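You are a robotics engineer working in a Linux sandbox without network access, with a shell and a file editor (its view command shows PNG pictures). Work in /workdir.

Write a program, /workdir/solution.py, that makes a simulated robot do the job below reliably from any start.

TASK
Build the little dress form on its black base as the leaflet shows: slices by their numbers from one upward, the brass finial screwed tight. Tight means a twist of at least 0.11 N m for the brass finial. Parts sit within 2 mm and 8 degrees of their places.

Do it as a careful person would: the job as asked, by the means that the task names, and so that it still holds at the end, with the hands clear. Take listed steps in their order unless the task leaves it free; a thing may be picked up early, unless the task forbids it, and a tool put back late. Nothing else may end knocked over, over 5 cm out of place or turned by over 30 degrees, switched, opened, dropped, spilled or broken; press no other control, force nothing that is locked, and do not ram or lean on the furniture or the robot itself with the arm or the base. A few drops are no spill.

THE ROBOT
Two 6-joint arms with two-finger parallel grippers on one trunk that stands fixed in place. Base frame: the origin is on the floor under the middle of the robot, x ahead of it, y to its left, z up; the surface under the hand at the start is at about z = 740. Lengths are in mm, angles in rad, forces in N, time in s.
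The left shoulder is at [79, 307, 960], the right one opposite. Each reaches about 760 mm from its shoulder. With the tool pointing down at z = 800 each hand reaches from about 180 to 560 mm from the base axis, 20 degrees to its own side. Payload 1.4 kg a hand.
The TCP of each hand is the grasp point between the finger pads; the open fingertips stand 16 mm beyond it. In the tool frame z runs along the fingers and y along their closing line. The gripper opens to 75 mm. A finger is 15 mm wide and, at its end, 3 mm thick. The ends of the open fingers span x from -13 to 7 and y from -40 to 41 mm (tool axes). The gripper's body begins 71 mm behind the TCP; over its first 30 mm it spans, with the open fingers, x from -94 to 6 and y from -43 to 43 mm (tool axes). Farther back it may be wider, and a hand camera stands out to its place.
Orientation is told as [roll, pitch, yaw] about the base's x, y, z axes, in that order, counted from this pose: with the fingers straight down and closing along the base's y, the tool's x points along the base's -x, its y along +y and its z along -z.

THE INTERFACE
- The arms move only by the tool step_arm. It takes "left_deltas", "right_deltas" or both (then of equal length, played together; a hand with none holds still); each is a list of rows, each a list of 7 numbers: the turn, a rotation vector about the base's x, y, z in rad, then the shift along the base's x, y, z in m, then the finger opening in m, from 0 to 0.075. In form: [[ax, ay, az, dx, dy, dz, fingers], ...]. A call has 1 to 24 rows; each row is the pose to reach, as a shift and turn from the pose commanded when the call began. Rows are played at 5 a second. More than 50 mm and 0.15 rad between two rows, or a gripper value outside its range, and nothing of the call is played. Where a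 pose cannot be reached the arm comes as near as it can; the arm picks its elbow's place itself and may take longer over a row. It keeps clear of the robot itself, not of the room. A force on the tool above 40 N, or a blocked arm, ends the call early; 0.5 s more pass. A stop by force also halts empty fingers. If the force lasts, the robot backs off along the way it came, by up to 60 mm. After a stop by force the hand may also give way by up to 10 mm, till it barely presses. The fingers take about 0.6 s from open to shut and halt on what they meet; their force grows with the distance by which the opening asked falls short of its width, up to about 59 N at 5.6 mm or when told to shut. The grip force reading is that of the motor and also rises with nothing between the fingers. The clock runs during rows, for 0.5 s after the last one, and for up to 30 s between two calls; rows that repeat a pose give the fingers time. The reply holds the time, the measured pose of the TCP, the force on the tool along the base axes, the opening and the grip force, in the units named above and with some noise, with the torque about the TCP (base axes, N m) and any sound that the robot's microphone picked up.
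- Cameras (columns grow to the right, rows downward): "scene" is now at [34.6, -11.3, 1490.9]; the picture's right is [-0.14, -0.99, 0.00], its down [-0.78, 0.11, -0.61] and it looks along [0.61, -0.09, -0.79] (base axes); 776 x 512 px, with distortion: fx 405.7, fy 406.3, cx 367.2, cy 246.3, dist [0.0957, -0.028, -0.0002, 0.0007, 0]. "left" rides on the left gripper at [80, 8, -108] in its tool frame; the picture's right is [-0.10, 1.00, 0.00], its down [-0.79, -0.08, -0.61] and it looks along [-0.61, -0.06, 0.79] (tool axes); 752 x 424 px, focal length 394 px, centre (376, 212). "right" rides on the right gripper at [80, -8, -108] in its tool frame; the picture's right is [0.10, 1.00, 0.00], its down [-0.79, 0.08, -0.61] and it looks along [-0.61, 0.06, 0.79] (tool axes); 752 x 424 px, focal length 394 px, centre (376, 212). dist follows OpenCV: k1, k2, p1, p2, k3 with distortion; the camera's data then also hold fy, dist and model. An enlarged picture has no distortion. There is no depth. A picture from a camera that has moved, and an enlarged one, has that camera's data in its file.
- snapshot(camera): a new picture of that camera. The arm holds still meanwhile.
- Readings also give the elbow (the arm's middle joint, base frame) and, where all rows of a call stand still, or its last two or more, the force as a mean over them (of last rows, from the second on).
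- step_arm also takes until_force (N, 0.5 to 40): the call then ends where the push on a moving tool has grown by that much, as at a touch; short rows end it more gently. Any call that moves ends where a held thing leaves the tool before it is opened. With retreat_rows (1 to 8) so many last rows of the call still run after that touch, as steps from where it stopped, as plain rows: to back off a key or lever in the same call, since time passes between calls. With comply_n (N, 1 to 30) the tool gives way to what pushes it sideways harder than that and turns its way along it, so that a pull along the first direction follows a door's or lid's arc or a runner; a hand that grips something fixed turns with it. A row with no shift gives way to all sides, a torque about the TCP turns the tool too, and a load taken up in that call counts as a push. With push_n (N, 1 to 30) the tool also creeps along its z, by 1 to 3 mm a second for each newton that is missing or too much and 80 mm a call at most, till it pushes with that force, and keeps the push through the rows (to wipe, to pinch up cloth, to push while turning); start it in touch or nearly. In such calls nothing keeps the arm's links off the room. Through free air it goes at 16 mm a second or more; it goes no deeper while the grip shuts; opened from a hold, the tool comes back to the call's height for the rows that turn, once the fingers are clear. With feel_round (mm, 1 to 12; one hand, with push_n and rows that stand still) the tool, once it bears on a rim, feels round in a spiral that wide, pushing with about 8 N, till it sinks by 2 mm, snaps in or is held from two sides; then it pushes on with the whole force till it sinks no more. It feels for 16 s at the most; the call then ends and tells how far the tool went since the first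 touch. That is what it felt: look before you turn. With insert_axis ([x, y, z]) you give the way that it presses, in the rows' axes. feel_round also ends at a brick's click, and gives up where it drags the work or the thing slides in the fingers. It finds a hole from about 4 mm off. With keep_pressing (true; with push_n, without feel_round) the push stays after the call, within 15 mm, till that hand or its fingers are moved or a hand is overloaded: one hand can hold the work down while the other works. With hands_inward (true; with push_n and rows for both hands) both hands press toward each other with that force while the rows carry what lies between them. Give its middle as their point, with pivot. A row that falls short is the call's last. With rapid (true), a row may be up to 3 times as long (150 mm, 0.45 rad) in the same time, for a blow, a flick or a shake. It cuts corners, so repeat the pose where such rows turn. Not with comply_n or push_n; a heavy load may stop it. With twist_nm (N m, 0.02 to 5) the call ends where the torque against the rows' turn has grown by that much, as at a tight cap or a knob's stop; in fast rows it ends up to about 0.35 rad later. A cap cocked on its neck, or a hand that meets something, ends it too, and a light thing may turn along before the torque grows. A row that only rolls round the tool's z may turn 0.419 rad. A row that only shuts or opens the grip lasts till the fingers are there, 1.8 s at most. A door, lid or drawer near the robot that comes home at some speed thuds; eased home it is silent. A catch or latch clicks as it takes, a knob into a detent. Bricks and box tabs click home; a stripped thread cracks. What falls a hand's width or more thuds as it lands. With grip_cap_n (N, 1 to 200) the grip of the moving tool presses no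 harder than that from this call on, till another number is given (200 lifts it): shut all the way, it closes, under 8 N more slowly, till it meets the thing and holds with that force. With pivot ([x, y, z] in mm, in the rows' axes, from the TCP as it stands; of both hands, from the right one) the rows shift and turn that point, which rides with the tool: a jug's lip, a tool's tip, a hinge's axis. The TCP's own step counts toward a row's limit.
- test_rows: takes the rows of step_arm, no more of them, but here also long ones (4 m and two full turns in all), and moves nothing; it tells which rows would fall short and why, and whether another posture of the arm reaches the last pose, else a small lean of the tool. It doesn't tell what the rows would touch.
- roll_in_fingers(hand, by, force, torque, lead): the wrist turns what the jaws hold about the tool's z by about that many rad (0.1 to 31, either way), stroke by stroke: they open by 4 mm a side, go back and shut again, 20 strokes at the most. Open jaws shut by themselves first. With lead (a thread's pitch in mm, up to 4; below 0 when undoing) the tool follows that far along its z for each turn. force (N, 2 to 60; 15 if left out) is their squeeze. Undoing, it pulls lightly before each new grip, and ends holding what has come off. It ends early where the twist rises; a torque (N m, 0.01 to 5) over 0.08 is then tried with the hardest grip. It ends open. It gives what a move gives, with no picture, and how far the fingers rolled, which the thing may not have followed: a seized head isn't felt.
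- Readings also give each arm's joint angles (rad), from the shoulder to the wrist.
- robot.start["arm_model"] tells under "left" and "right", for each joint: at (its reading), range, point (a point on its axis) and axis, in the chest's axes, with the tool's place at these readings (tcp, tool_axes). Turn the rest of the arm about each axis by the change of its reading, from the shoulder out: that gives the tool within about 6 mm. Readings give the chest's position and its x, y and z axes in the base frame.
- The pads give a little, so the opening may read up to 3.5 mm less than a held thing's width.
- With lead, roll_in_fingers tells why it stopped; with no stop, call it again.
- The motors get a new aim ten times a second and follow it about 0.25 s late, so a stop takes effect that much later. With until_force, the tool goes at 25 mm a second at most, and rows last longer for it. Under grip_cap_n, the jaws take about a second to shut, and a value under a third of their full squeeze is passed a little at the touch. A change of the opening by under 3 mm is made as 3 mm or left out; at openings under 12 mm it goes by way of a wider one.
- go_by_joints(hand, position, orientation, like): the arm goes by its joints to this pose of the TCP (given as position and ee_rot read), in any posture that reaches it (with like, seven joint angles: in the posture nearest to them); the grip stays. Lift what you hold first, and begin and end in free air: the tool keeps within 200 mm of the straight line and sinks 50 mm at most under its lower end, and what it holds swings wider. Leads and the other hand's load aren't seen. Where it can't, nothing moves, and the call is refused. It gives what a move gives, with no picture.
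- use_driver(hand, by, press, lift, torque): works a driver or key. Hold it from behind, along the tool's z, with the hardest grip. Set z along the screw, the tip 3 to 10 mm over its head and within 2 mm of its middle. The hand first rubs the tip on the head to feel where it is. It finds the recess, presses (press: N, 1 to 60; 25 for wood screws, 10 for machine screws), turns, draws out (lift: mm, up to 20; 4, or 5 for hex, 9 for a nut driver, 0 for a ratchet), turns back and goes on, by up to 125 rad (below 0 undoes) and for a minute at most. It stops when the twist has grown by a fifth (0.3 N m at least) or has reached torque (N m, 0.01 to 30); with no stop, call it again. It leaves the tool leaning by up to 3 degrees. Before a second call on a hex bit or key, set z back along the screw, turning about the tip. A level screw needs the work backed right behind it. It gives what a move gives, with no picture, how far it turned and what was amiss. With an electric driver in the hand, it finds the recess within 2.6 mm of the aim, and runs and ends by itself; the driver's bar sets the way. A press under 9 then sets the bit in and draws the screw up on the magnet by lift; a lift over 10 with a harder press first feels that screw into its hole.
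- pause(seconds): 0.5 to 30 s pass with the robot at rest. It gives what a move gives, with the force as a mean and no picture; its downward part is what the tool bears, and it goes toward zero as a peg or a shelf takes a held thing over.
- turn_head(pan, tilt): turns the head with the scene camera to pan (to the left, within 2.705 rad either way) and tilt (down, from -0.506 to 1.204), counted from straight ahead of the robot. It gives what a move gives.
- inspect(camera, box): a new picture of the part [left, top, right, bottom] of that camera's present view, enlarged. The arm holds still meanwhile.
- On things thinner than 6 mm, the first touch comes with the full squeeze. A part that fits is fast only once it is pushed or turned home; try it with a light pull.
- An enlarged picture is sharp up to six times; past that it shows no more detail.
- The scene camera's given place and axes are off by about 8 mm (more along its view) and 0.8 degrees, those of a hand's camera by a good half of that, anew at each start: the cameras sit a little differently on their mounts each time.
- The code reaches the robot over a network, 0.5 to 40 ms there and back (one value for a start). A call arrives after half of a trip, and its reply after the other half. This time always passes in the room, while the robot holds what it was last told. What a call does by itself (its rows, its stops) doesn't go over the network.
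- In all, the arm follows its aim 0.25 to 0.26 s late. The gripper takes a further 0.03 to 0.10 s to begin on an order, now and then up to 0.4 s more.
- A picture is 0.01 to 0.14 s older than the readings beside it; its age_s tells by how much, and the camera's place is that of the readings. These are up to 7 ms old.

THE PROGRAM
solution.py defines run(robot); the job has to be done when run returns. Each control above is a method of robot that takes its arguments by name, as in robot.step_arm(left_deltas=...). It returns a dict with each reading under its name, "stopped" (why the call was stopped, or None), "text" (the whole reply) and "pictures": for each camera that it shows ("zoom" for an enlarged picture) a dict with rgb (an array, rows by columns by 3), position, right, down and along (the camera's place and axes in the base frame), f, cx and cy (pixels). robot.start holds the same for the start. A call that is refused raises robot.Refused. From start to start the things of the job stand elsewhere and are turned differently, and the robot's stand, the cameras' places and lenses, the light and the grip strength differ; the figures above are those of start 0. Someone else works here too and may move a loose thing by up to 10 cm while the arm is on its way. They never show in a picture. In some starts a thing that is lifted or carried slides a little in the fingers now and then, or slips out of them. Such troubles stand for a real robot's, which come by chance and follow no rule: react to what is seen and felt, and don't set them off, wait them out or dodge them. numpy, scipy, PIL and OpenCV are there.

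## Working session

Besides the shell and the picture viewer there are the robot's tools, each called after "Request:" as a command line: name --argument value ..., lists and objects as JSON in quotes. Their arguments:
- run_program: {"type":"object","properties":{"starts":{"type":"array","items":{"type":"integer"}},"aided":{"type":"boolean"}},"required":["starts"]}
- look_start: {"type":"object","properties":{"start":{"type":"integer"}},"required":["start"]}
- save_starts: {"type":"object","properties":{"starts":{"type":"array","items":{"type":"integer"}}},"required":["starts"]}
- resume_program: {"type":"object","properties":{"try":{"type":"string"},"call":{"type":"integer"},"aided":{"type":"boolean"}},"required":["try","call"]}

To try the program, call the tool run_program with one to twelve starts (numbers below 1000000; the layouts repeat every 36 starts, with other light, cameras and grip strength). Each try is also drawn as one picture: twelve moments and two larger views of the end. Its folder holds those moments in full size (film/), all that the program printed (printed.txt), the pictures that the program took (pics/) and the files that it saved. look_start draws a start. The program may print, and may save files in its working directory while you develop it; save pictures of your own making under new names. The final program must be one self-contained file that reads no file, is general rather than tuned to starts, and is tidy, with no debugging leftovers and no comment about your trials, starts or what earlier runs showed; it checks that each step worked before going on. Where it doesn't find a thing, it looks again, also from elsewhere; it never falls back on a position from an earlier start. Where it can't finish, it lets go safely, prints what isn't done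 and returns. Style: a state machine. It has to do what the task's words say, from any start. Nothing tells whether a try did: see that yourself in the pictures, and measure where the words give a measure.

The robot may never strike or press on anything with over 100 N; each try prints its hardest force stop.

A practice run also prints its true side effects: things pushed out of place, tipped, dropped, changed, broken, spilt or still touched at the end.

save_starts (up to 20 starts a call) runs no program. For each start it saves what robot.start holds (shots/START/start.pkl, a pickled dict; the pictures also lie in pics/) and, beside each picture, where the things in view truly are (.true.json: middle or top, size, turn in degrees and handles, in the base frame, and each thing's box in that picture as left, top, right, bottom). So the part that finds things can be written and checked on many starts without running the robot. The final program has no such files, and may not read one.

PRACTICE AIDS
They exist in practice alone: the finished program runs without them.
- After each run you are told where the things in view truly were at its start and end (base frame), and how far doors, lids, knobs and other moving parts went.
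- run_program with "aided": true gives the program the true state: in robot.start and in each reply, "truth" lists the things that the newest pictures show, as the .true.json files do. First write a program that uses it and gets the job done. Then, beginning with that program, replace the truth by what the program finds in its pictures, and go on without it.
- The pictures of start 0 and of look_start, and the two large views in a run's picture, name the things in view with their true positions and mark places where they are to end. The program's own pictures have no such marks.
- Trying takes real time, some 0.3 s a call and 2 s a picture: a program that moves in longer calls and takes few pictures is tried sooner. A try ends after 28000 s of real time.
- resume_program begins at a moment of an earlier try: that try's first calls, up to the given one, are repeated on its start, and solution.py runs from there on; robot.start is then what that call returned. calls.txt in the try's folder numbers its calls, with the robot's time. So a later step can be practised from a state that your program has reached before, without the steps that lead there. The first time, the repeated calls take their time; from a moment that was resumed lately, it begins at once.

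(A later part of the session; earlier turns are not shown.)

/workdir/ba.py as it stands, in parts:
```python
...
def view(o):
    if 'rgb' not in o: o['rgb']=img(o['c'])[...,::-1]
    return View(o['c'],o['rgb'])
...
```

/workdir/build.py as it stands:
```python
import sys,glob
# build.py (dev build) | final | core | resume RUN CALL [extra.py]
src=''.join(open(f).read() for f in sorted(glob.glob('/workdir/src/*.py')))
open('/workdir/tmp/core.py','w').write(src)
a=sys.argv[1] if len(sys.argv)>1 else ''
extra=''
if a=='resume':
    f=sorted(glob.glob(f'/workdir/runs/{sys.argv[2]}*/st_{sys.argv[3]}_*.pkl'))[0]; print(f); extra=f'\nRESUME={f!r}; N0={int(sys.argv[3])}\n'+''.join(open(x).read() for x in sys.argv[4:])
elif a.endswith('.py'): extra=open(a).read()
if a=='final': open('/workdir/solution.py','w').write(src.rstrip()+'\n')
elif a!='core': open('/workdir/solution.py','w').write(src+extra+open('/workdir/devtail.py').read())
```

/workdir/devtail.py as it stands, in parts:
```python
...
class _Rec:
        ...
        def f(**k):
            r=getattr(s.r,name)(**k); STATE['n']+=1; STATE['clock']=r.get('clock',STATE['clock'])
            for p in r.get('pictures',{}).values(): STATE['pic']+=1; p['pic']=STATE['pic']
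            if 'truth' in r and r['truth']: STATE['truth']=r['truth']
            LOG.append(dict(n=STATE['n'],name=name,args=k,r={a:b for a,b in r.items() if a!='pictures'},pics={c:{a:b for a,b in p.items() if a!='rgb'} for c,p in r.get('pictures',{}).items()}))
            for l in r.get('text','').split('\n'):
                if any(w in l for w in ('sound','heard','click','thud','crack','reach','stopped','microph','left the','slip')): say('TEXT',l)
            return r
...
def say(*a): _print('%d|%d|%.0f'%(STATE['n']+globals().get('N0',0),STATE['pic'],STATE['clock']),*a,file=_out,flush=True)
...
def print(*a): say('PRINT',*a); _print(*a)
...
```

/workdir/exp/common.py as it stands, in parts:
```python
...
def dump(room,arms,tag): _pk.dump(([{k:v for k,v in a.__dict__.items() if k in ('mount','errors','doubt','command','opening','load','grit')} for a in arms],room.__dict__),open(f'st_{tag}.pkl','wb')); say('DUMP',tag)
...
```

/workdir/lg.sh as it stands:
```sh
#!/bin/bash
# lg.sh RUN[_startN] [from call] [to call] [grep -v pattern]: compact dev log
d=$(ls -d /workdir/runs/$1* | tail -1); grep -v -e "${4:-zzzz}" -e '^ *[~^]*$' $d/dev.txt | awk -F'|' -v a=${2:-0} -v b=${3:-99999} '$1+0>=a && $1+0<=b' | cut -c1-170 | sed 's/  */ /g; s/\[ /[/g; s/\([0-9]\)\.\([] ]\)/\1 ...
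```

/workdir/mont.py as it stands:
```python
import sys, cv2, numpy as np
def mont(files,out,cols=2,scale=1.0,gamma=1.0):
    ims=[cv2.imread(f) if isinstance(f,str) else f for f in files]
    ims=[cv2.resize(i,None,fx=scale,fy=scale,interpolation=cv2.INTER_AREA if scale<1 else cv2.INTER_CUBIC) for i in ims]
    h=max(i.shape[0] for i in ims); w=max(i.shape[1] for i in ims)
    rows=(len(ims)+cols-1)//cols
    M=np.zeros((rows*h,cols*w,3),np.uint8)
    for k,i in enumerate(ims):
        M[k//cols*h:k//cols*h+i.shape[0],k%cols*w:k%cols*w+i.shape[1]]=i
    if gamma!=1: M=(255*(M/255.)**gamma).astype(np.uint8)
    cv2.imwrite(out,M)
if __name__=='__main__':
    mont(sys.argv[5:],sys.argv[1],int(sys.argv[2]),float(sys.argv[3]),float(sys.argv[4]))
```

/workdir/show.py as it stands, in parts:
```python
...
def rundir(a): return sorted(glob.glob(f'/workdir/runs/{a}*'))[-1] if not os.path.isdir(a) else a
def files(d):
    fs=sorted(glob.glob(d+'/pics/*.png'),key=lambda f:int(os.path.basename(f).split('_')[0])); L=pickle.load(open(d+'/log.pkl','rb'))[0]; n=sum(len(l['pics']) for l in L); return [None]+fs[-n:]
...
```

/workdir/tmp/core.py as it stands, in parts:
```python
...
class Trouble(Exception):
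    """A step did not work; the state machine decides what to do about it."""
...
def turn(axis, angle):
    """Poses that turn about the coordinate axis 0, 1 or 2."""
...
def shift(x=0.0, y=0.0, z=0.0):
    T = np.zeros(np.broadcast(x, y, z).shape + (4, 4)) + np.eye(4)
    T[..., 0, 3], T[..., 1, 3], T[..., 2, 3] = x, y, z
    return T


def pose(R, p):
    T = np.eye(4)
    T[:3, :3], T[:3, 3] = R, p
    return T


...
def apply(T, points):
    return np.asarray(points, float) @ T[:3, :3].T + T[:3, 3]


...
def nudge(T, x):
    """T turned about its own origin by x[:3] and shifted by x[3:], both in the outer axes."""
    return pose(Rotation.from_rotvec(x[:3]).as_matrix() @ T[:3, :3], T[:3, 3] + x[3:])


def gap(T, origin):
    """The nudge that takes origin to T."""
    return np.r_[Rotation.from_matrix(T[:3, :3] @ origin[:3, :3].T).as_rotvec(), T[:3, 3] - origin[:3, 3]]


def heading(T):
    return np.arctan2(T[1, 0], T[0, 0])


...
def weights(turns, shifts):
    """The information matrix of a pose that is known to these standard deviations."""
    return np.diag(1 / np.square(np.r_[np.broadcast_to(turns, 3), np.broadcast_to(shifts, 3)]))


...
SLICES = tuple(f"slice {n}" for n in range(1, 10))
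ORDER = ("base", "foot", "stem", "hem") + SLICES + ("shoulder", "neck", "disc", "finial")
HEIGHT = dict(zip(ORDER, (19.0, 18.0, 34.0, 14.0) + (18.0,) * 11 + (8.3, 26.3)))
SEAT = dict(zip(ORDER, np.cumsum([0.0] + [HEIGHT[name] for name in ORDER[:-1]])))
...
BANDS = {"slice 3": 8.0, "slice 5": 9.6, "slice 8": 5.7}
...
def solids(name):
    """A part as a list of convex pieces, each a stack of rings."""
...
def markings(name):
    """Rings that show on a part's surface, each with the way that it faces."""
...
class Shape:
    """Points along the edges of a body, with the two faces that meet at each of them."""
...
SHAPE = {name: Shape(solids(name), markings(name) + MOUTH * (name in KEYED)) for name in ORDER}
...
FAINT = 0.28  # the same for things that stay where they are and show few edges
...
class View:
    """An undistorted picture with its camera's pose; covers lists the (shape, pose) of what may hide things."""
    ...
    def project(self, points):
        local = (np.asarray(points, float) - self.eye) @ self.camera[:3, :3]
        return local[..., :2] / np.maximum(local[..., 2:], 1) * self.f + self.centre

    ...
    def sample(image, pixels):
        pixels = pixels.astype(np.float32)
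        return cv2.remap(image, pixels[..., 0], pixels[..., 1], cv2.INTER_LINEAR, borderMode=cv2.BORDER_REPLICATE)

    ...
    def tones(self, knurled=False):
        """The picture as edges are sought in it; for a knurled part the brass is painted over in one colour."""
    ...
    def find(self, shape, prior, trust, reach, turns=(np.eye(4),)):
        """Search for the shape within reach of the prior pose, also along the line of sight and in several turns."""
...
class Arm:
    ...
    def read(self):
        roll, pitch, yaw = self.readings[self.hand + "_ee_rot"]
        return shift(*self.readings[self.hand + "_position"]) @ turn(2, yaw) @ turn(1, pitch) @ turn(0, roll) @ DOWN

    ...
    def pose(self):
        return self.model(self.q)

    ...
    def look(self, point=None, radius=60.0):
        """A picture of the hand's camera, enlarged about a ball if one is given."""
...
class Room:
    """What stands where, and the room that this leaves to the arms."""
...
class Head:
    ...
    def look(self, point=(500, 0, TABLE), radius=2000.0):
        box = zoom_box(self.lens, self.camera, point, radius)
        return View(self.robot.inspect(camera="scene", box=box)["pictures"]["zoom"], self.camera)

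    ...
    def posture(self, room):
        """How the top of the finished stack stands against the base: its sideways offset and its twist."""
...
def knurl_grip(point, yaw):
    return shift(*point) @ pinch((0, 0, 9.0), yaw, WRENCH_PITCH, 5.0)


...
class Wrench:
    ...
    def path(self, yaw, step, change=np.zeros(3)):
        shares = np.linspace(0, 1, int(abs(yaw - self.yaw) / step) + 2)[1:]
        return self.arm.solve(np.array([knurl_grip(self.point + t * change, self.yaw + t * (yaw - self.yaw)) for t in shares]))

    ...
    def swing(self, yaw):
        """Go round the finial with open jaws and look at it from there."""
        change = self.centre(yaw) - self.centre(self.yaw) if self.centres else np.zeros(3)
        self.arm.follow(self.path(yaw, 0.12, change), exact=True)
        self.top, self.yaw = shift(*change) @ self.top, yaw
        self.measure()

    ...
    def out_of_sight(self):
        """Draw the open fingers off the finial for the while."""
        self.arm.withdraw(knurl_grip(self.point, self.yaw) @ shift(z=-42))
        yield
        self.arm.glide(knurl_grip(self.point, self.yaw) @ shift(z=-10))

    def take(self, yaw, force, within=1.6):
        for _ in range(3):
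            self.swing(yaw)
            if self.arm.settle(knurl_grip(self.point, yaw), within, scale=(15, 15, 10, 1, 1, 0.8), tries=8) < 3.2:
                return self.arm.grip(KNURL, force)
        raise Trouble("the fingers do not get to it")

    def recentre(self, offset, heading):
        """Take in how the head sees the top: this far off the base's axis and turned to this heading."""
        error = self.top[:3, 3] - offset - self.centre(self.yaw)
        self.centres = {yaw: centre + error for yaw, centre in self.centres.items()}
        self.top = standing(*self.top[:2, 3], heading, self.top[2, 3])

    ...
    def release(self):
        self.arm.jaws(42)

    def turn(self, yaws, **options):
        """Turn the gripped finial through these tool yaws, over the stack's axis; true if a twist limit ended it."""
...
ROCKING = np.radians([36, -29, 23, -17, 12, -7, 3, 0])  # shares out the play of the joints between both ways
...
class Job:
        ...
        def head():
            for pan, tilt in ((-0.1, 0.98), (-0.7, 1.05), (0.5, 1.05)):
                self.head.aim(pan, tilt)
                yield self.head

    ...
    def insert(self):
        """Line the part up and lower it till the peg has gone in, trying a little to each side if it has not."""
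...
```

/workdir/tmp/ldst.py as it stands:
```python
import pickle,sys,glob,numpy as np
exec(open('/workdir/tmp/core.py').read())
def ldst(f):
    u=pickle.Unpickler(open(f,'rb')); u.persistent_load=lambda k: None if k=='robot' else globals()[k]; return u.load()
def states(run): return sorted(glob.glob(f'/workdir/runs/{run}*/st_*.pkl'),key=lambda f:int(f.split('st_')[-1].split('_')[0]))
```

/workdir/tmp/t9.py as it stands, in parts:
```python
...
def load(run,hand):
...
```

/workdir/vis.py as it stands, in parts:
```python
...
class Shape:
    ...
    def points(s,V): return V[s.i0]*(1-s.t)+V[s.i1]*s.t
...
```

```bash
cd /workdir; cat src/b_shapes.py; python3 - <<'E'
import sys; sys.path.insert(0,'/workdir')
from show import *
ims=[]
for r,n in (('040_start8',432),('040_start8',431),('040_start7',411),('040_start7',410)):
    ims.append(cv2.imread(files(rundir(r))[n]))
mont(ims,'/workdir/tmp/m1.png',2,1.0)
E
```

```text
# ---------------------------------------------------------------- shapes of the parts and the fingers

SLICES = tuple(f"slice {n}" for n in range(1, 10))
ORDER = ("base", "foot", "stem", "hem") + SLICES + ("shoulder", "neck", "disc", "finial")
HEIGHT = dict(zip(ORDER, (19.0, 18.0, 34.0, 14.0) + (18.0,) * 11 + (8.3, 26.3)))
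SEAT = dict(zip(ORDER, np.cumsum([0.0] + [HEIGHT[name] for name in ORDER[:-1]])))
PEG_HEIGHT = dict(zip(ORDER, (11.0, 10.0, 10.0) + (9.0,) * 11 + (16.0, 7.7, 0.0)))  # what stands above a part's top
KEYED = ORDER[:-3]  # the parts that carry a keyed peg
ROUND = ORDER[-2:]  # the parts that fit at any turn
LYING = shift(z=10.9) @ turn(1, np.pi / 2) @ shift(z=-9.0)  # the finial on its side, knob towards +x
BANDS = {"slice 3": 8.0, "slice 5": 9.6, "slice 8": 5.7}

# Sections of the torso, from the bottom of slice 1 to the top of slice 9: half length, back, front, bust.
TORSO = np.array([
    [43.05, 27.90, 26.12, 0.00], [43.54, 29.45, 26.61, 0.00], [43.28, 30.46, 26.61, 0.00],
    [40.45, 28.32, 25.80, 0.00], [33.38, 21.71, 22.42, 0.00], [31.82, 19.96, 21.43, 0.00],
    [34.93, 21.57, 23.30, 0.13], [37.92, 22.79, 27.16, 4.65], [39.83, 24.08, 25.58, 3.04],
    [43.39, 21.48, 18.82, 0.11]])
BULGE = np.array([
    [0.10, 0.00, 0.00, 0.00], [-0.03, -0.05, 0.00, 0.00], [0.10, -0.10, 0.28, 0.00],
    [0.52, 0.51, 0.34, 0.00], [-0.75, 0.03, -0.04, 0.00], [-0.25, 0.00, 0.00, 0.00],
    [-0.03, 0.12, -0.22, -0.07], [-0.05, -0.09, 0.14, 0.23], [0.77, 0.71, 0.41, -0.63]])
SHOULDER = np.array([
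    [3.0, 43.06, 20.47, 17.79], [7.5, 41.59, 18.90, 15.86], [13.0, 31.33, 16.93, 14.72], [18.0, 16.94, 15.10, 14.08]])
HEM = ((0, 1.5), (0.2, 0.75), (0.75, 0.2), (1.5, 0), (12, 0), (13, 0.27), (13.73, 1), (14, 2))  # height, inset
# Turned parts, each as convex pieces of (radius, height).
TURNED = {
    "base": [[(61.5, 0.0), (61.95, 7.6), (59.0, 9.0), (28.0, 18.6)]],
    "foot": [[(26.9, 0.0), (27.05, 11.0), (24.5, 14.0), (21.5, 16.2), (17.5, 17.7), (12.0, 18.05)]],
    "stem": [[(17.45, 0.0), (17.5, 12.0), (12.9, 16.0)], [(12.9, 16.0), (12.2, 21.0), (12.15, 27.0)],
             [(12.15, 27.0), (19.0, 31.0), (19.05, 34.1)]],
    "neck": [[(15.86, 0.0), (14.07, 18.0)], [(2.98, 18.0), (2.98, 32.5), (2.04, 34.0)]],
    "disc": [[(16.0, 0.0), (16.0, 8.26)]],
    "finial": [[(9.9, 0.0), (10.9, 1.0), (10.9, 13.1), (8.7, 15.6)], [(3.3, 15.0), (3.3, 18.0)],
               [(3.3, 17.5), (6.3, 20.4), (6.2, 23.35), (2.8, 26.3)]]}


def oval(z, half, back, front, bust=0.0, power=2.3, count=72):
    angle = np.arange(count) * 2 * np.pi / count
    c, s = np.cos(angle), np.sin(angle)
    x, y = half * np.sign(c) * abs(c) ** (2 / power), np.sign(s) * abs(s) ** (2 / power)
    y = y * np.where(s > 0, back, front + bust * np.exp(-((abs(x) - 14.7) / 14.2) ** 2))
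    return np.c_[x, y, np.full(count, z)]


def circle(radius, z):
    return oval(z, radius, radius, radius, power=2, count=int(np.clip(2 * radius + 12, 16, 96)))


def trapezoid(z, inset=0.0):
    front, back, depth = 7.02 - 0.69 * inset, 11.51 - 1.44 * inset, 6.0 - inset
    return np.array([[front, -depth, z], [back, depth, z], [-back, depth, z], [-front, -depth, z]])


def section(name, z):
    n, t = SLICES.index(name), z / HEIGHT[name]
    return oval(z, *(TORSO[n] * (1 - t) + TORSO[n + 1] * t + BULGE[n] * 4 * t * (1 - t)))


def solids(name):
    """A part as a list of convex pieces, each a stack of rings."""
    top, rise = HEIGHT[name], PEG_HEIGHT[name]
    if name in SLICES:
        pieces = [[section(name, z) for z in np.linspace(0, top, 4)]]
    elif name == "shoulder":
        pieces = [[oval(0, *TORSO[9])] + [oval(*row) for row in SHOULDER]]
    elif name == "hem":
        pieces = [[oval(z, 45 - inset, 29 - inset, 29 - inset, power=2) for z, inset in HEM]]
    else:
        pieces = [[circle(piece[0][0], z) * [r / piece[0][0], r / piece[0][0], 1] for r, z in piece]
                  for piece in TURNED[name]]
    if name in KEYED:
        pieces.append([trapezoid(top), trapezoid(top + rise - 1.58), trapezoid(top + rise, 1.27)])
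    return [np.array(piece) for piece in pieces]


def markings(name):
    """Rings that show on a part's surface, each with the way that it faces."""
    if name in BANDS:
        rings = [section(name, BANDS[name] + edge) for edge in (-1.6, 1.6)]
        return [(ring, unit(np.cross(np.roll(ring, -1, 0) - ring, UP))) for ring in rings]
    label = np.array([[-20.0, -38.5, 16.0], [-20.0, -46.3, 13.5], [20.0, -46.3, 13.5], [20.0, -38.5, 16.0]])
    return {"base": [(label, UP), (circle(28.0, 18.9), UP)], "disc": [(circle(3.35, 8.26), UP)],
            "finial": [(circle(3.25, 0.0), -UP)]}.get(name, [])


def planes(points):
    return np.unique(ConvexHull(points).equations.round(3), axis=0)


def hidden(points, eye, faces, skin):
    """Which points the convex body with these faces, shrunk by skin, hides from the eye."""
    depth = -(points @ faces[:, :3].T + faces[:, 3] + skin)
    rate = (eye - points) @ faces[:, :3].T
    t = depth / np.where(abs(rate) < 1e-9, 1e-9, rate)
    return np.maximum(np.where(rate < 0, t, 0).max(1), 0) < np.where(rate >= 0, t, 1).min(1)


class Shape:
    """Points along the edges of a body, with the two faces that meet at each of them."""

    def __init__(self, pieces, marks=(), bodies=None, skin=0.4, spacing=1.5, knurled=False):
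        self.skin, self.knurled, edges = skin, knurled, []
        for rings in pieces:
            after, up = np.roll(rings, -1, 1), np.broadcast_to(UP, rings[:1].shape)
            walls = unit(np.cross(after[1:] - rings[:-1], rings[1:] - after[:-1]))
            faces = np.concatenate([-up, walls, up])
            edges += [(rings, after, faces[:-1], faces[1:]), (rings[:-1], rings[1:], np.roll(walls, 1, 1), walls)]
        for ring, normal in marks:
            edges.append((ring, np.roll(ring, -1, 0)) + (np.broadcast_to(normal, ring.shape),) * 2)
        start, end, one, other = (np.concatenate([edge[i].reshape(-1, 3) for edge in edges]) for i in range(4))
        counts = np.maximum(1, np.round(norm(end - start) / spacing)).astype(int)
        edge = np.repeat(np.arange(len(counts)), counts)
        t = (np.concatenate([np.arange(n) for n in counts]) + 0.5) / counts[edge]
        self.points = start[edge] + (end - start)[edge] * t[:, None]
        self.tangent, self.length = unit(end - start)[edge], (norm(end - start) / counts)[edge]
        self.one, self.other = one[edge], other[edge]
        self.sharp = ((one * other).sum(1) < (-1 if knurled else 0.85))[edge] | (edge >= len(start) - sum(len(m[0]) for m in marks))
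        self.usable, self.pieces = np.ones(len(edge), bool), [rings.reshape(-1, 3) for rings in pieces]
        self.bodies = [planes(rings[:, ::max(1, rings.shape[1] // 20)].reshape(-1, 3)) for rings in bodies or pieces]
        self.middle = (self.points.min(0) + self.points.max(0)) / 2
        self.radius = norm(self.points - self.middle).max()

    def seen(self, eye):
        """Indices of the points on outlines and creases in sight of the eye; a knurled body shows only its silhouette."""
        ray = eye - self.points
        a, b = (ray * self.one).sum(1), (ray * self.other).sum(1)
        index = np.nonzero(self.usable & ((a * b < 0) | (self.sharp & (a > 0) & (b > 0))))[0]
        for faces in self.bodies:
            for viewer in (eye, -100 * eye)[:1 + self.knurled]:
                index = index[~hidden(self.points[index], viewer, faces, 0.4 if viewer is eye else 0.2)]
        return index


def fingers(opening):
    """The two fingers in the tool frame."""
    sections = ((-45, -58.6, 7.0, 21.0, 2.65), (-11.5, -28.9, 6.8, 7.1, 0.6), (16, -6.4, 6.0, 2.85, 0.0))
    one = np.array([[[x0, inner, z], [x1, inner, z], [x1, outer, z], [x0, min(outer, inner + 3), z]]
                    for z, x0, x1, outer, inner in sections]) + [0, opening / 2, 0]
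    pair = [one, one[:, ::-1] * [1, -1, 1]]
    shape = Shape(pair, bodies=[finger[i:i + 2] for finger in pair for i in (0, 1)], skin=-0.8)
    shape.usable = (abs(shape.tangent[:, 2]) > 0.01) | (shape.points[:, 2] > 15)
    return shape


def stack(count):
    """The upper end of the first count parts put together, with its origin where the next part is to sit."""
    pieces, bodies, marks = [], [], []
    for index in range(max(count - 3, 0), count):
        name, down = ORDER[index], UP * (SEAT[ORDER[count]] - SEAT[ORDER[index]])
        own = [piece - down for piece in solids(name)[:-1 if name in KEYED and index < count - 1 else None]]
        bodies += own
        marks += [(ring - down, normal) for ring, normal in markings(name)]
        if pieces and ORDER[index - 1] in SLICES:
            own[0] = np.concatenate([pieces.pop(), own[0][1:]])
        pieces += own
    return Shape(pieces, marks, bodies)


def resting(name):
    """A part's pose on the table when it is not turned."""
    return shift(z=TABLE) @ (LYING if name == "finial" else np.eye(4))


def rests(name, T):
    """Whether a part at T stands or lies on the table as it was laid out."""
    return np.allclose(T[2], resting(name)[2], atol=1e-3)


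def grounded(name, T):
    """A part turned as in T, with its middle over the origin and its lowest point on the table."""
    x, y, _ = apply(T, SHAPE[name].middle)
    return shift(-x, -y, TABLE - apply(T, SHAPE[name].points)[:, 2].min()) @ T


MOUTH = [(trapezoid(0.0, -0.3), -UP)]  # of the socket in a part's underside
SHAPE = {name: Shape(solids(name), markings(name) + MOUTH * (name in KEYED)) for name in ORDER}
OUTLINE = {**SHAPE, "finial": Shape(solids("finial"), knurled=True)}  # the shapes by which parts are searched for
TOP = stack(len(ORDER) - 1)  # what the finial is screwed onto
SOCKET = Shape(solids("neck")[:1], MOUTH, spacing=0.7)  # the neck from below
```

View /workdir/tmp/m1.png

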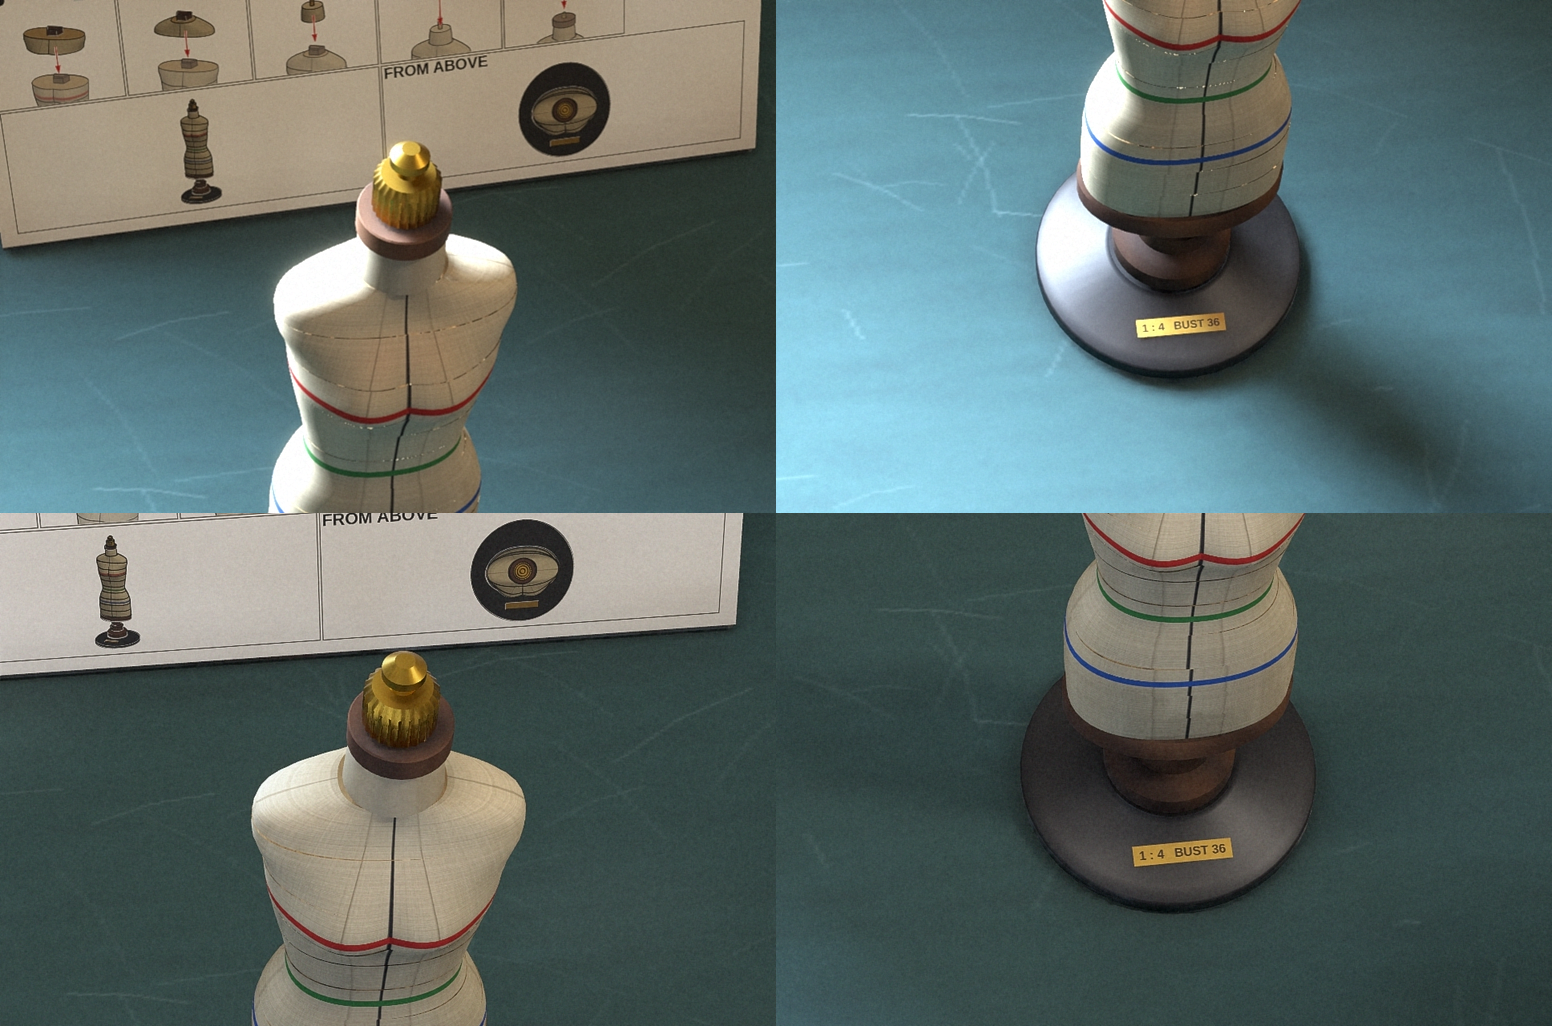

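```bash
cd /workdir/tmp; cat > t12.py <<'E'
import sys,os; sys.path.insert(0,'/workdir')
from ldst import *
from show import files
np.set_printoptions(precision=1,suppress=True,linewidth=220)
_SL={(87,56):1,(87,57):2,(86,57):3,(81,54):4,(67,44):5,(70,45):6,(76,53):7,(79,55):8,(87,52):9}
_NM={'bun foot':'foot','turned stem':'stem','hem plate':'hem','shoulder piece':'shoulder','form neck':'neck','neck disc':'disc','brass finial':'finial','form base':'base'}
def tname(t): return 'slice %d'%_SL.get((int(t['size'][0]),int(t['size'][1])),0) if t['name']=='form slice' else _NM.get(t['name'])
def cases(run):
    d='/workdir/runs/'+run; L,F=pickle.load(open(d+'/log.pkl','rb')); fs=files(d); job=ldst(states(run+'/')[-1] if 0 else sorted(glob.glob(d+'/st_*.pkl'),key=os.path.getmtime)[-1])
    truth={p['pic']:e['r'].get('truth') for e in L for p in e['pics'].values()}
    for a,b in zip(F,F[1:]):
        if a['name']=='base' and b['name']=='top' and b['pic']==a['pic']+1:
            T={}
            for t in (truth[a['pic']] or [])+(truth[b['pic']] or []):
                k=tname(t)
                if k in SHAPE: y=np.radians(t['yaw']); T[k]=np.r_[t['yaw']+90,np.array(t['centre'][:2])-turn(2,y)[:2,:2]@SHAPE[k].middle[:2]]
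            views=[View(dict(rgb=cv2.imread(fs[f['pic']])[...,::-1].copy(),f=f['f'],cx=f['c'][0]+.5,cy=f['c'][1]+.5),f['camera']) for f in (a,b)]
            yield b['pic'],job.room,views,T,a['pose'],b['pose']
if __name__=='__main__':
    out={}
    for run in sys.argv[1:]:
        out[run]=[]
        for pic,room,views,T,bp,tp in cases(run):
            out[run].append((pic,room.base,[(v.rgb,v.f,v.centre,v.camera) for v in views],T,bp,tp))
        print(run,len(out[run]),T.get('base'))
    pickle.dump(out,open('post.pkl','wb'))
E
python3 t12.py 040_start{2,5,6,7,8,11,1,9} 039_start{0,4,10}
cat > t13.py <<'E'
from ldst import *
np.set_printoptions(precision=1,suppress=True,linewidth=220)
exec(open('form.py').read())
D=pickle.load(open('post.pkl','rb')); ALL=[]
for run,cs in D.items():
    E=[];Wd=[]
    for pic,base,vs,T,bp,tp in cs:
        if T['shoulder'][0]<-45: continue
        views=[View(dict(rgb=r,f=f,cx=c[0]+.5,cy=c[1]+.5),cam) for r,f,c,cam in vs]
        room=Room(); room.base=base; room.built=len(ORDER)-1
        try: S=stance(views,room,bp,tp)
        except Trouble as e: print('  ',pic,e); continue
        tr=np.array([T[n]-np.r_[0,T['base'][1:]] for n in TORSO_PARTS]); tr[-1,1:]=(T['neck'][1:]+T['disc'][1:]+T['shoulder'][1:])/3-T['base'][1:]
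        e=S*[180/np.pi,1,1]-tr
        if len(sys.argv)>1 and sys.argv[1] in run: print('  ',pic,e[:,0],e[[2,4,7,9],1],e[[2,4,7,9],2])
        if T['shoulder'][0]<-25: Wd.append((S[[4,7]][:,1:].ravel(),tr[[4,7]][:,1:].ravel(),e))
        else: E.append(e)
    E=np.array(E); ALL.append(E)
    print(run,len(E),'tw',E[...,0].mean(0)[[0,2,4,6,7,9]],'sd %.1f'%E[...,0].std(0).mean(),'max %.1f'%abs(E[...,0]).max(),'x',E[:,[2,4,7,9],1].mean(0),'y',E[:,[2,4,7,9],2].mean(0),'sd',E[:,[2,4,7,9],1:].std(0).mean(0))
    for w in Wd[:2]: print('      wedge',w[0],'true',w[1],'tw',w[2][[2,4,7,9],0])
E
cat > form.py <<'E'
TORSO_PARTS = SLICES + ("shoulder",)
def wall(name):
    shape = Shape(solids(name)[:1], markings(name))
    shape.usable = abs(shape.points[:, 2] - HEIGHT[name] / 2) < HEIGHT[name] / 2 - 0.5
    return shape
WALLS = {name: wall(name) for name in BANDS}

def seam_twist(view, name, T):
    rings = solids(name)[0]
    heights = np.linspace(0.15, 0.85, 12) * HEIGHT[name]
    seam = np.c_[0 * heights, np.interp(heights, rings[:, 0, 2], rings[:, 54, 1]), heights]
    angles = np.radians(np.arange(-16, 16.1, 0.25))
    tone = view.sample(view.tones(), view.project(np.array([apply(T @ R, seam) for R in turn(2, angles)]))).mean((1, 2))
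    depth = ndimage.grey_closing(tone, 25) - tone
    return angles[ndimage.gaussian_filter1d(depth, 2).argmax()], depth.max()

def stance(views, room, base, top):
    levels = np.array([SEAT[name] for name in TORSO_PARTS])
    origin = pose(room.base[:3, :3], base[:3, 3])
    crown = gap(top, origin)[2:5]
    rows = np.outer((np.arange(len(levels)) + 4) / (len(levels) + 3), crown)
    def at(i): return nudge(origin @ shift(z=levels[i]), np.r_[0, 0, rows[i], 0])
    for _ in range(2):
        marks = []
        for name, shape in WALLS.items():
            i = TORSO_PARTS.index(name); view = views[i > 4]
            view.covers = [(SHAPE[above], at(j)) for j, above in enumerate(TORSO_PARTS) if j > i]
            fit = view.find(shape, at(i), weights([0.002, 0.002, 0.05 if _ == 0 else 0.005], [2, 2, 0.05]), 3)
            if fit.quality < FAINT: raise Trouble(f'{name} q {fit.quality:.2f}')
            marks.append(np.r_[levels[i], gap(fit.pose, origin)[3:5]])
        marks = np.array([[0, 0, 0], *marks, [levels[-1], *crown[1:]]])
        rows[:, 1:] = np.array([np.interp(levels, marks[:, 0], axis) for axis in marks.T[1:]]).T
        for i, name in enumerate(TORSO_PARTS):
            rows[i, 0] += seam_twist(views[i > 4], name, at(i))[0]
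    return rows
E
time python3 t13.py 040_start7
```

```text
040_start2 9 None
040_start5 5 None
040_start6 10 None
040_start7 9 None
040_start8 8 None
040_start11 20 None
040_start1 24 None
040_start9 7 None
039_start0 5 None
039_start4 11 None
039_start10 7 NoneTraceback (most recent call last):
  File "/workdir/tmp/t13.py", line 13, in <module>
    tr=np.array([T[n]-np.r_[0,T['base'][1:]] for n in TORSO_PARTS]); tr[-1,1:]=(T['neck'][1:]+T['disc'][1:]+T['shoulder'][1:])/3-T['base'][1:]
                              ~^^^^^^^^
KeyError: 'base'

real	0m1.194s
user	0m1.097s
sys	0m0.222s
```

```bash
cd /workdir/tmp; sed -i "s/^        if T\['shoulder'\]\[0\]<-45: continue/        if any(k not in T for k in TORSO_PARTS+('neck','disc')) or T['shoulder'][0]<-45: continue\n        T['base']=np.r_[0,np.round((base[:2,3]-[45,10])\/50)*50+[45,10]]/" t13.py; time python3 t13.py 040_start7
```

```text
040_start2 7 tw [ 1.7  0.8 -0.2  0.2  0.2 -3.5] sd 0.9 max 5.0 x [ 0.2 -0.2 -1.6 -0.1] y [-0.1 -0.5 -0.5 -1.2] sd [0.2 0.3]
      wedge [1.  0.5 0.4 2. ] true [1.3 0.9 1.8 2.4] tw [ 1.1 -0.6  0.2 -4.2]
040_start5 3 tw [ 3.   1.5  1.7  0.3  0.5 -2.6] sd 0.1 max 3.1 x [ 0.1 -0.5 -2.  -0.1] y [ 1.   0.6  0.2 -0.5] sd [0.1 0.1]
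      wedge [1.  0.9 0.4 2.9] true [1.3 0.9 1.8 2.3] tw [ 1.3 -1.3  1.  -0.6]
040_start6 6 tw [-0.8 -1.6  1.4  0.4  0.5 -0.4] sd 0.4 max 2.3 x [ 0.7 -0.1 -1.1  0.4] y [-1.   0.3  0.7 -0.2] sd [0.2 0.2]
      wedge [1.2 1.2 0.5 2.6] true [1.3 1.9 1.8 2.3] tw [-1.4 -0.4 -0.1 -2.1]
      wedge [1.2 1.1 0.5 2.5] true [1.3 1.9 1.8 2.4] tw [-1.3 -1.5 -0.5 -2.7]
   376 [ 1.3  1.4  1.7  0.5 -0.7 -0.1  0.5 -0.2 -0.9 -3.3] [ 0.3 -0.  -1.4 -0.1] [ 0.2 -0.8  0.2 -0.8]
   386 [ 0.7  1.8  1.1 -0.3 -1.4 -0.8  0.8 -0.6 -1.3 -2.7] [ 0.2 -0.2 -1.6 -0.2] [ 0.3 -0.9  0.1 -0.8]
   390 [ 1.  -0.3 -1.4 -0.7  1.7  0.9 -0.7  0.2 -2.1 -4.9] [ 0.2 -0.1 -1.7  0.3] [-1.3 -0.  -0.2 -1. ]
   394 [ 0.6 -0.5 -1.3 -0.3  0.9  1.1  0.   0.5 -1.1 -2.6] [-0.1  0.3 -1.3  0.7] [-0.6 -0.   0.5 -0.9]
   401 [ 0.3 -0.7 -1.5 -1.6 -1.9 -0.4 -0.7  0.5 -0.5 -1.3] [-0.2  0.2 -1.4  0.2] [-0.7 -1.   0.5 -0.9]
   405 [-0.6 -1.2 -2.1 -0.9 -0.8 -0.6 -1.2  0.9  0.1 -2.5] [ 0.7 -0.2 -1.   0.4] [-1.   0.  -0.1 -0.7]
   409 [ 0.  -0.2 -1.4 -0.4  1.8  1.9  0.1  0.1 -0.9 -3.1] [ 0.6  0.3 -1.4  0.5] [-1.   1.   0.7 -0.8]
   411 [ 0.  -0.1 -1.6 -1.5 -0.7  0.4 -0.5  0.   0.1 -0.3] [ 0.6  0.3 -1.4 -0.4] [-1.   0.1  0.7  0.1]
040_start7 6 tw [ 0.2 -1.6  0.2 -0.5  0.4 -2.5] sd 0.7 max 4.9 x [ 0.3  0.2 -1.4  0.3] y [-0.9 -0.   0.3 -0.7] sd [0.3 0.4]
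      wedge [1.3 1.  0.4 2.5] true [1.3 1.9 1.8 2.3] tw [ 1.7 -0.7 -0.2 -3.3]
      wedge [1.2 1.  0.2 2.5] true [1.3 1.9 1.8 2.4] tw [ 1.1 -1.4 -0.6 -2.7]
040_start8 6 tw [-1.3 -1.8 -0.2 -0.7  0.2  0.3] sd 0.5 max 2.4 x [ 0.2 -0.1 -1.3 -0.2] y [-0.6  0.5  0.8  0.6] sd [0.3 0.7]
      wedge [1.3 2.1 0.4 3.7] true [1.3 0.9 1.8 2.3] tw [1.8 0.1 0.6 2.2]
040_start11 10 tw [-0.9 -2.   0.8 -0.1  0.4  0. ] sd 0.4 max 2.6 x [ 0.2  0.1 -1.3  0.5] y [-0.4  1.1  1.1  0.3] sd [0.3 0.2]
      wedge [1.3 2.1 0.5 3. ] true [1.3 1.9 1.8 2.3] tw [ 1.3  0.3 -0.8  0.2]
      wedge [1.3 1.6 0.5 2.6] true [1.3 0.9 1.8 1.3] tw [ 1.3  0.1 -0.7 -0.9]
040_start1 14 tw [ 2.3  0.7 -0.1  0.6  0.2 -2. ] sd 1.0 max 4.0 x [ 0.2 -0.1 -1.5  0.5] y [ 0.2 -0.5 -0.2 -0.6] sd [0.3 0.5]
      wedge [1.1 0.6 0.5 2.6] true [1.3 1.9 1.8 2.2] tw [ 1.3 -0.9  1.5 -2.2]
      wedge [1.2 1.1 0.3 2.2] true [1.3 0.9 1.8 1.3] tw [ 2.1  1.4  0.9 -4.6]
040_start9 5 tw [ 0.2 -1.8  1.  -2.5 -0.7 -1.8] sd 0.4 max 3.1 x [-0.2 -0.6 -1.7 -0.5] y [-0.7  0.7 -0.3 -0.3] sd [0.1 0.2]
      wedge [ 0.7  1.2 -0.2  2.6] true [1.3 1.9 1.8 2.3] tw [-1.4 -0.8 -0.6 -3.2]
039_start0 2 tw [-0.8 -2.2  1.3 -0.4  0.4  0.5] sd 0.1 max 2.3 x [ 0.7  0.1 -1.2  0.2] y [-0.3  0.8  1.   0.6] sd [0.  0.1]
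      wedge [1.3 2.2 0.6 3.2] true [1.3 1.9 1.8 2.4] tw [ 1.3  0.3 -0.4  0.6]
      wedge [1.3 2.2 0.6 3.3] true [1.3 1.9 1.8 2.4] tw [-1.9  0.3 -0.4  0.6]
   398 slice 3 q 0.13
039_start4 7 tw [ 2.   1.5 -1.1  1.9  0.9 -0.1] sd 0.8 max 3.1 x [-0.1  0.3 -1.4 -0. ] y [-0.1 -1.3 -0.9 -0.9] sd [0.3 0.3]
      wedge [1.2 0.5 0.2 2.1] true [1.3 1.9 1.8 2.4] tw [-1.3  0.4  2.3 -0.7]
      wedge [1.3 0.5 0.3 2.1] true [1.3 1.9 1.8 2.4] tw [-1.1  0.8  2.2 -2.4]
039_start10 4 tw [ 0.9 -0.8 -0.8  0.2  0.1  1.3] sd 0.7 max 2.8 x [ 0.2 -0.2 -1.3  0. ] y [-0.3 -0.3  0.1  0.1] sd [0.1 0.4]
      wedge [0.9 0.2 0.3 2.1] true [1.3 0.9 1.8 1.3] tw [ 1.8 -1.1  0.8  1.5]
      wedge [0.9 0.2 0.2 2.1] true [1.3 0.9 1.8 1.3] tw [ 1.9 -1.   0.8  0.4]
real	0m21.771s
user	0m21.174s
sys	0m0.553s
```

```bash
cd /workdir; ls runs/040_start11 runs/040_start1 | grep -e straighten -e engage -e screw -e thread| tr '\n' ' '; cat > exp/rock.py <<'E'
def patch(job):
    def experiment():
        w=job.wrench; arm=w.arm
        def truth():
            job.head.look(job.room.base[:3,3]+[0,0,200],130); T={tname(t):t for t in STATE['truth']}
            return ' '.join('%s %d'%(k[0]+k[-1],T[k]['yaw']+90) for k in ('hem','slice 5','slice 9','neck','finial') if k in T)+' '+str((np.array(T['neck']['centre'][:2])%50-[45,10]) if 'neck' in T else '')+' t'+str(T['neck'].get('tilt') if 'neck' in T else ''),T
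        for force in (15,40,15,40):
            w.swing(w.aside)
            with w.out_of_sight(): offset,twist=job.head.posture(job.room); s,T=truth()
            twist=np.radians(T['neck']['yaw']+90); say('FORCE',force,s)
            w.recentre(offset,heading(job.room.base)+twist)
            swings=ROCKING-twist; start=(w.low+w.high-max(swings.max(),0)-min(swings.min(),0))/2
            w.take(start,force,1.0)
            def report(tag):
                e=gap(arm.pose,knurl_grip(w.point,w.yaw)); say('   R',tag,'tool',np.degrees(e[:3]),e[3:],truth()[0])
            report('grip')
            for sw in swings: w.turn([start+sw]); report('%.0f'%np.degrees(sw+twist))
            w.top=w.top@turn(2,-twist); w.release(); report('open')
    job.experiment=experiment
FROM='experiment'
E
N=$(ls runs/040_start11 | grep straighten | sed 's/st_//; s/_.*//' | sort -n | head -1); echo $N; python3 build.py resume 040_start11 $N exp/rock.py
```

```text
st_1048_finial_engage.pkl st_1057_finial_screw.pkl st_1068_finial_engage.pkl st_1078_finial_screw.pkl st_1093_finial_straighten.pkl st_1167_finial_engage.pkl st_1177_finial_screw.pkl st_1196_finial_engage.pkl st_1199_finial_engage.pkl st_1208_finial_screw.pkl st_1216_finial_engage.pkl st_1226_finial_screw.pkl st_1237_finial_straighten.pkl st_1300_finial_engage.pkl st_1309_finial_screw.pkl st_1344_finial_engage.pkl st_1354_finial_screw.pkl st_1364_finial_straighten.pkl st_780_finial_thread.pkl st_783_finial_engage.pkl st_795_finial_screw.pkl st_996_finial_straighten.pkl st_1056_finial_engage.pkl st_1066_finial_screw.pkl st_1092_finial_straighten.pkl st_1133_finial_engage.pkl st_1143_finial_screw.pkl st_1177_finial_engage.pkl st_1187_finial_screw.pkl st_1196_finial_straighten.pkl st_762_finial_thread.pkl st_765_finial_engage.pkl st_776_finial_screw.pkl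 st_972_finial_straighten.pkl 972
/workdir/runs/040_start11/st_972_finial_straighten.pkl
```

Request:
resume_program --try "040_start11" --call 972 --aided true

```text
start 11: the program ran to its end; ended at 1572 s after 128 calls; force stops 0; side effects: none; picture: runs/041_start11/film.png
truly, at the start (base frame, mm): bun foot middle [537.0, -32.0, 754.0], turned -9.0 degrees; turned stem middle [587.0, -208.0, 762.0], turned 159.0 degrees; hem plate middle [314.0, -171.0, 751.0], turned -74.0 degrees; form slice middle [437.0, -407.0, 753.0], turned 140.0 degrees; form slice middle [315.0, 54.0, 753.0], turned 144.0 degrees; form slice middle [337.0, -421.0, 753.0], turned 87.0 degrees; form slice middle [588.0, 60.0, 753.0], turned 15.0 degrees; form slice middle [489.0, -264.0, 753.0], turned 10.0 degrees; form slice middle [476.0, 120.0, 753.0], turned -74.0 degrees; form slice middle [564.0, -454.0, 753.0], turned -78.0 degrees; form slice middle [460.0, 17.0, 753.0], turned 85.0 degrees; form slice middle [327.0, -289.0, 753.0], turned -179.0 degrees; shoulder piece middle [381.0, 263.0, 753.0], turned -158.0 degrees; form neck middle [411.0, -541.0, 757.0], turned -124.0 degrees; neck disc middle [402.0, 120.0, 744.0], turned -75.0 degrees; brass finial middle [354.0, -585.0, 750.0], turned -115.0 degrees
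truly, at the end (base frame, mm): bun foot middle [445.0, -141.0, 773.0], turned -90.0 degrees; turned stem middle [444.0, -141.0, 799.0], turned -89.0 degrees; hem plate middle [444.0, -141.0, 822.0], turned -89.0 degrees; form slice middle [445.0, -142.0, 838.0], turned -89.0 degrees; form slice middle [446.0, -142.0, 856.0], turned -88.0 degrees; form slice middle [446.0, -142.0, 874.0], turned -90.0 degrees; form slice middle [445.0, -142.0, 892.0], turned -91.0 degrees; form slice middle [444.0, -141.0, 910.0], turned -93.0 degrees; form slice middle [443.0, -142.0, 928.0], turned -91.0 degrees; form slice middle [440.0, -142.0, 946.0], turned -92.0 degrees; form slice middle [441.0, -142.0, 964.0], turned -90.0 degrees; form slice middle [442.0, -142.0, 982.0], turned -91.0 degrees; shoulder piece middle [446.0, -142.0, 1000.0], turned -91.0 degrees; form neck middle [445.0, -142.0, 1021.0], turned -91.0 degrees; neck disc middle [445.0, -142.0, 1027.0], turned 8.0 degrees; brass finial middle [445.0, -142.0, 1045.0], turned 99.0 degrees
```

```bash
cd /workdir; ./lg.sh 041 | grep -e FORCE -e " R " -e Error -e PRINT | cut -d' ' -f2-
```

```text
FORCE 15 hm -8 s5 -23 s9 -34 nk -39 fl 151 [3 2] t0
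R grip tool [0.6 -0.4 1.7] [0.6 0.2 -0.9] hm -8 s5 -23 s9 -34 nk -40 fl 151 [3 3] t0
R 36 tool [-0.4 0.5 0] [2.1 -2.5 -1] hm 5 s5 14 s9 27 nk 34 fl 224 [1 -3] t1
R -29 tool [0.4 0.1 0.8] [-0.1 2 -1.2] hm -3 s5 -12 s9 -24 nk -31 fl 159 [0 -1] t0
R 23 tool [-0.4 0.5 -0.3] [1.2 -2.1 -1.1] hm 2 s5 2 s9 14 nk 20 fl 210 [0 -3] t1
R -17 tool [0.4 0.5 0.6] [-0.5 1.8 -1.3] hm 0 s5 -4 s9 -13 nk -19 fl 171 [-1 -1] t0
R 12 tool [-0.4 0.6 0.1] [0.5 -1.9 -1.3] hm 1 s5 -3 s9 3 nk 9 fl 200 [-1 -3] t1
R -7 tool [0.2 0.7 0.7] [-0.8 1.2 -1.4] hm 0 s5 -3 s9 -3 nk -9 fl 181 [-1 -2] t0
R 3 tool [0 0.2 0.1] [0.7 -1.7 -0.7] hm 0 s5 -3 s9 -2 nk 0 fl 191 [0 -3] t1
R 0 tool [0.5 0.5 0.4] [-0.2 0.4 -0.7] hm 0 s5 -3 s9 -2 nk -2 fl 188 [-1 -2] t0
R open tool [0.3 0.5 0.1] [-0.2 0.3 -1.5] hm 0 s5 -3 s9 -2 nk -3 fl 187 [-1 -2] t0
FORCE 40 hm 0 s5 -3 s9 -2 nk -3 fl 187 [-1 -2] t0
R grip tool [0.5 0.1 0.7] [0.2 -0.1 1.6] hm 0 s5 -3 s9 -2 nk -3 fl 187 [-2 -2] t0
R 36 tool [-0.3 0.3 -0.2] [1.9 -1.3 2] hm 4 s5 15 s9 28 nk 35 fl 225 [0 -3] t1
R -29 tool [0.7 -0.6 0.5] [0.3 1.5 1.7] hm -4 s5 -10 s9 -23 nk -30 fl 161 [-1 -1] t0
R 23 tool [-0.1 0.1 -0.2] [2.7 -2.1 1.8] hm 2 s5 4 s9 15 nk 22 fl 212 [0 -4] t1
R -17 tool [0.5 0 0.6] [-0.2 1.3 1.7] hm 0 s5 -2 s9 -11 nk -17 fl 173 [-2 -1] t0
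R 12 tool [0.2 -0.1 -0.1] [1.7 -1.9 1.5] hm 1 s5 -1 s9 5 nk 11 fl 201 [-1 -3] t1
R -7 tool [0.4 0.1 0.5] [0.1 0.2 1.5] hm 0 s5 -2 s9 -2 nk -7 fl 183 [-2 -2] t0
R 3 tool [0.5 -0.2 0.1] [1.6 -1.7 2.1] hm 0 s5 -2 s9 0 nk 2 fl 192 [-1 -3] t0
R 0 tool [0.3 0 0.3] [0.7 -0.4 0.7] hm 0 s5 -2 s9 0 nk -1 fl 189 [-1 -3] t0
R open tool [-0.2 1.2 0.1] [-0.9 -1.7 -5] hm 0 s5 -2 s9 0 nk -1 fl 190 [-2 -4] t0
FORCE 15 hm 0 s5 -2 s9 0 nk -1 fl 190 [-2 -4] t0
R grip tool [0.1 0.4 0.3] [0.7 -1.3 0.8] hm 0 s5 -2 s9 0 nk -1 fl 190 [-1 -4] t0
R 36 tool [-0.2 0.3 -0.4] [2.7 -2.1 0.7] hm 6 s5 16 s9 29 nk 36 fl 226 [2 -2] t0
R -29 tool [0.3 -0.4 0.8] [-0.1 2.2 0.7] hm -6 s5 -10 s9 -22 nk -29 fl 162 [0 0] t1
R 23 tool [-0.2 0.3 -0.2] [1.7 -2.4 0.5] hm 2 s5 5 s9 16 nk 23 fl 213 [1 -2] t0
R -17 tool [0.4 -0.1 0.6] [-0.7 1.4 0.5] hm -1 s5 -2 s9 -11 nk -17 fl 173 [-1 -1] t1
R 12 tool [-0.1 0.2 -0.1] [0.2 -2.3 0.4] hm 0 s5 -1 s9 6 nk 12 fl 202 [-1 -3] t0
R -7 tool [0.4 0.3 0.4] [-1.5 0.6 0.6] hm 0 s5 -1 s9 -1 nk -7 fl 183 [-2 -1] t1
R 3 tool [0.1 0.1 0.3] [1.2 -1.5 1.1] hm 0 s5 -1 s9 0 nk 3 fl 193 [0 -1] t0
R 0 tool [0.5 -0.1 0.3] [-0.2 0.2 1.2] hm 0 s5 -1 s9 0 nk 0 fl 190 [-1 -2] t1
R open tool [0.5 0.1 0.3] [-0.1 -0.2 0.7] hm 0 s5 -1 s9 0 nk 0 fl 190 [-1 -1] t0
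FORCE 40 hm 0 s5 -1 s9 0 nk 0 fl 190 [-1 -1] t0
R grip tool [1.1 0.5 0.8] [-0.3 -0.5 1] hm 0 s5 -1 s9 0 nk 0 fl 190 [-1 0] t0
R 36 tool [0 0.1 -0.4] [1.9 -2.7 1.1] hm 6 s5 16 s9 28 nk 35 fl 225 [1 -2] t1
R -29 tool [0.4 -0.1 0.7] [-0.1 2.7 1.2] hm -5 s5 -11 s9 -23 nk -30 fl 160 [0 0] t1
R 23 tool [-0.1 0.4 -0.4] [0.7 -2.2 1] hm 2 s5 4 s9 15 nk 21 fl 212 [0 -2] t1
R -17 tool [0.5 -0.2 0.5] [-0.8 1.8 0.8] hm 0 s5 -5 s9 -12 nk -18 fl 172 [-1 0] t1
R 12 tool [-0.1 0.2 -0.2] [1.3 -1.6 0.9] hm 1 s5 -3 s9 4 nk 11 fl 201 [1 -2] t1
R -7 tool [0.5 0 0.5] [-0.5 0.6 0.8] hm 1 s5 -3 s9 -2 nk -8 fl 182 [-1 -1] t1
R 3 tool [0 -0.2 0] [1.8 -1.2 1.6] hm 1 s5 -3 s9 -1 nk 2 fl 192 [1 -1] t1
R 0 tool [0.4 0.1 0.3] [-0.8 -0.8 1.3] hm 1 s5 -3 s9 -1 nk -1 fl 189 [-1 -2] t1
R open tool [0.5 0.1 0.3] [-0.2 -1.2 1.1] hm 1 s5 -3 s9 -1 nk -1 fl 189 [0 -2] t0
```

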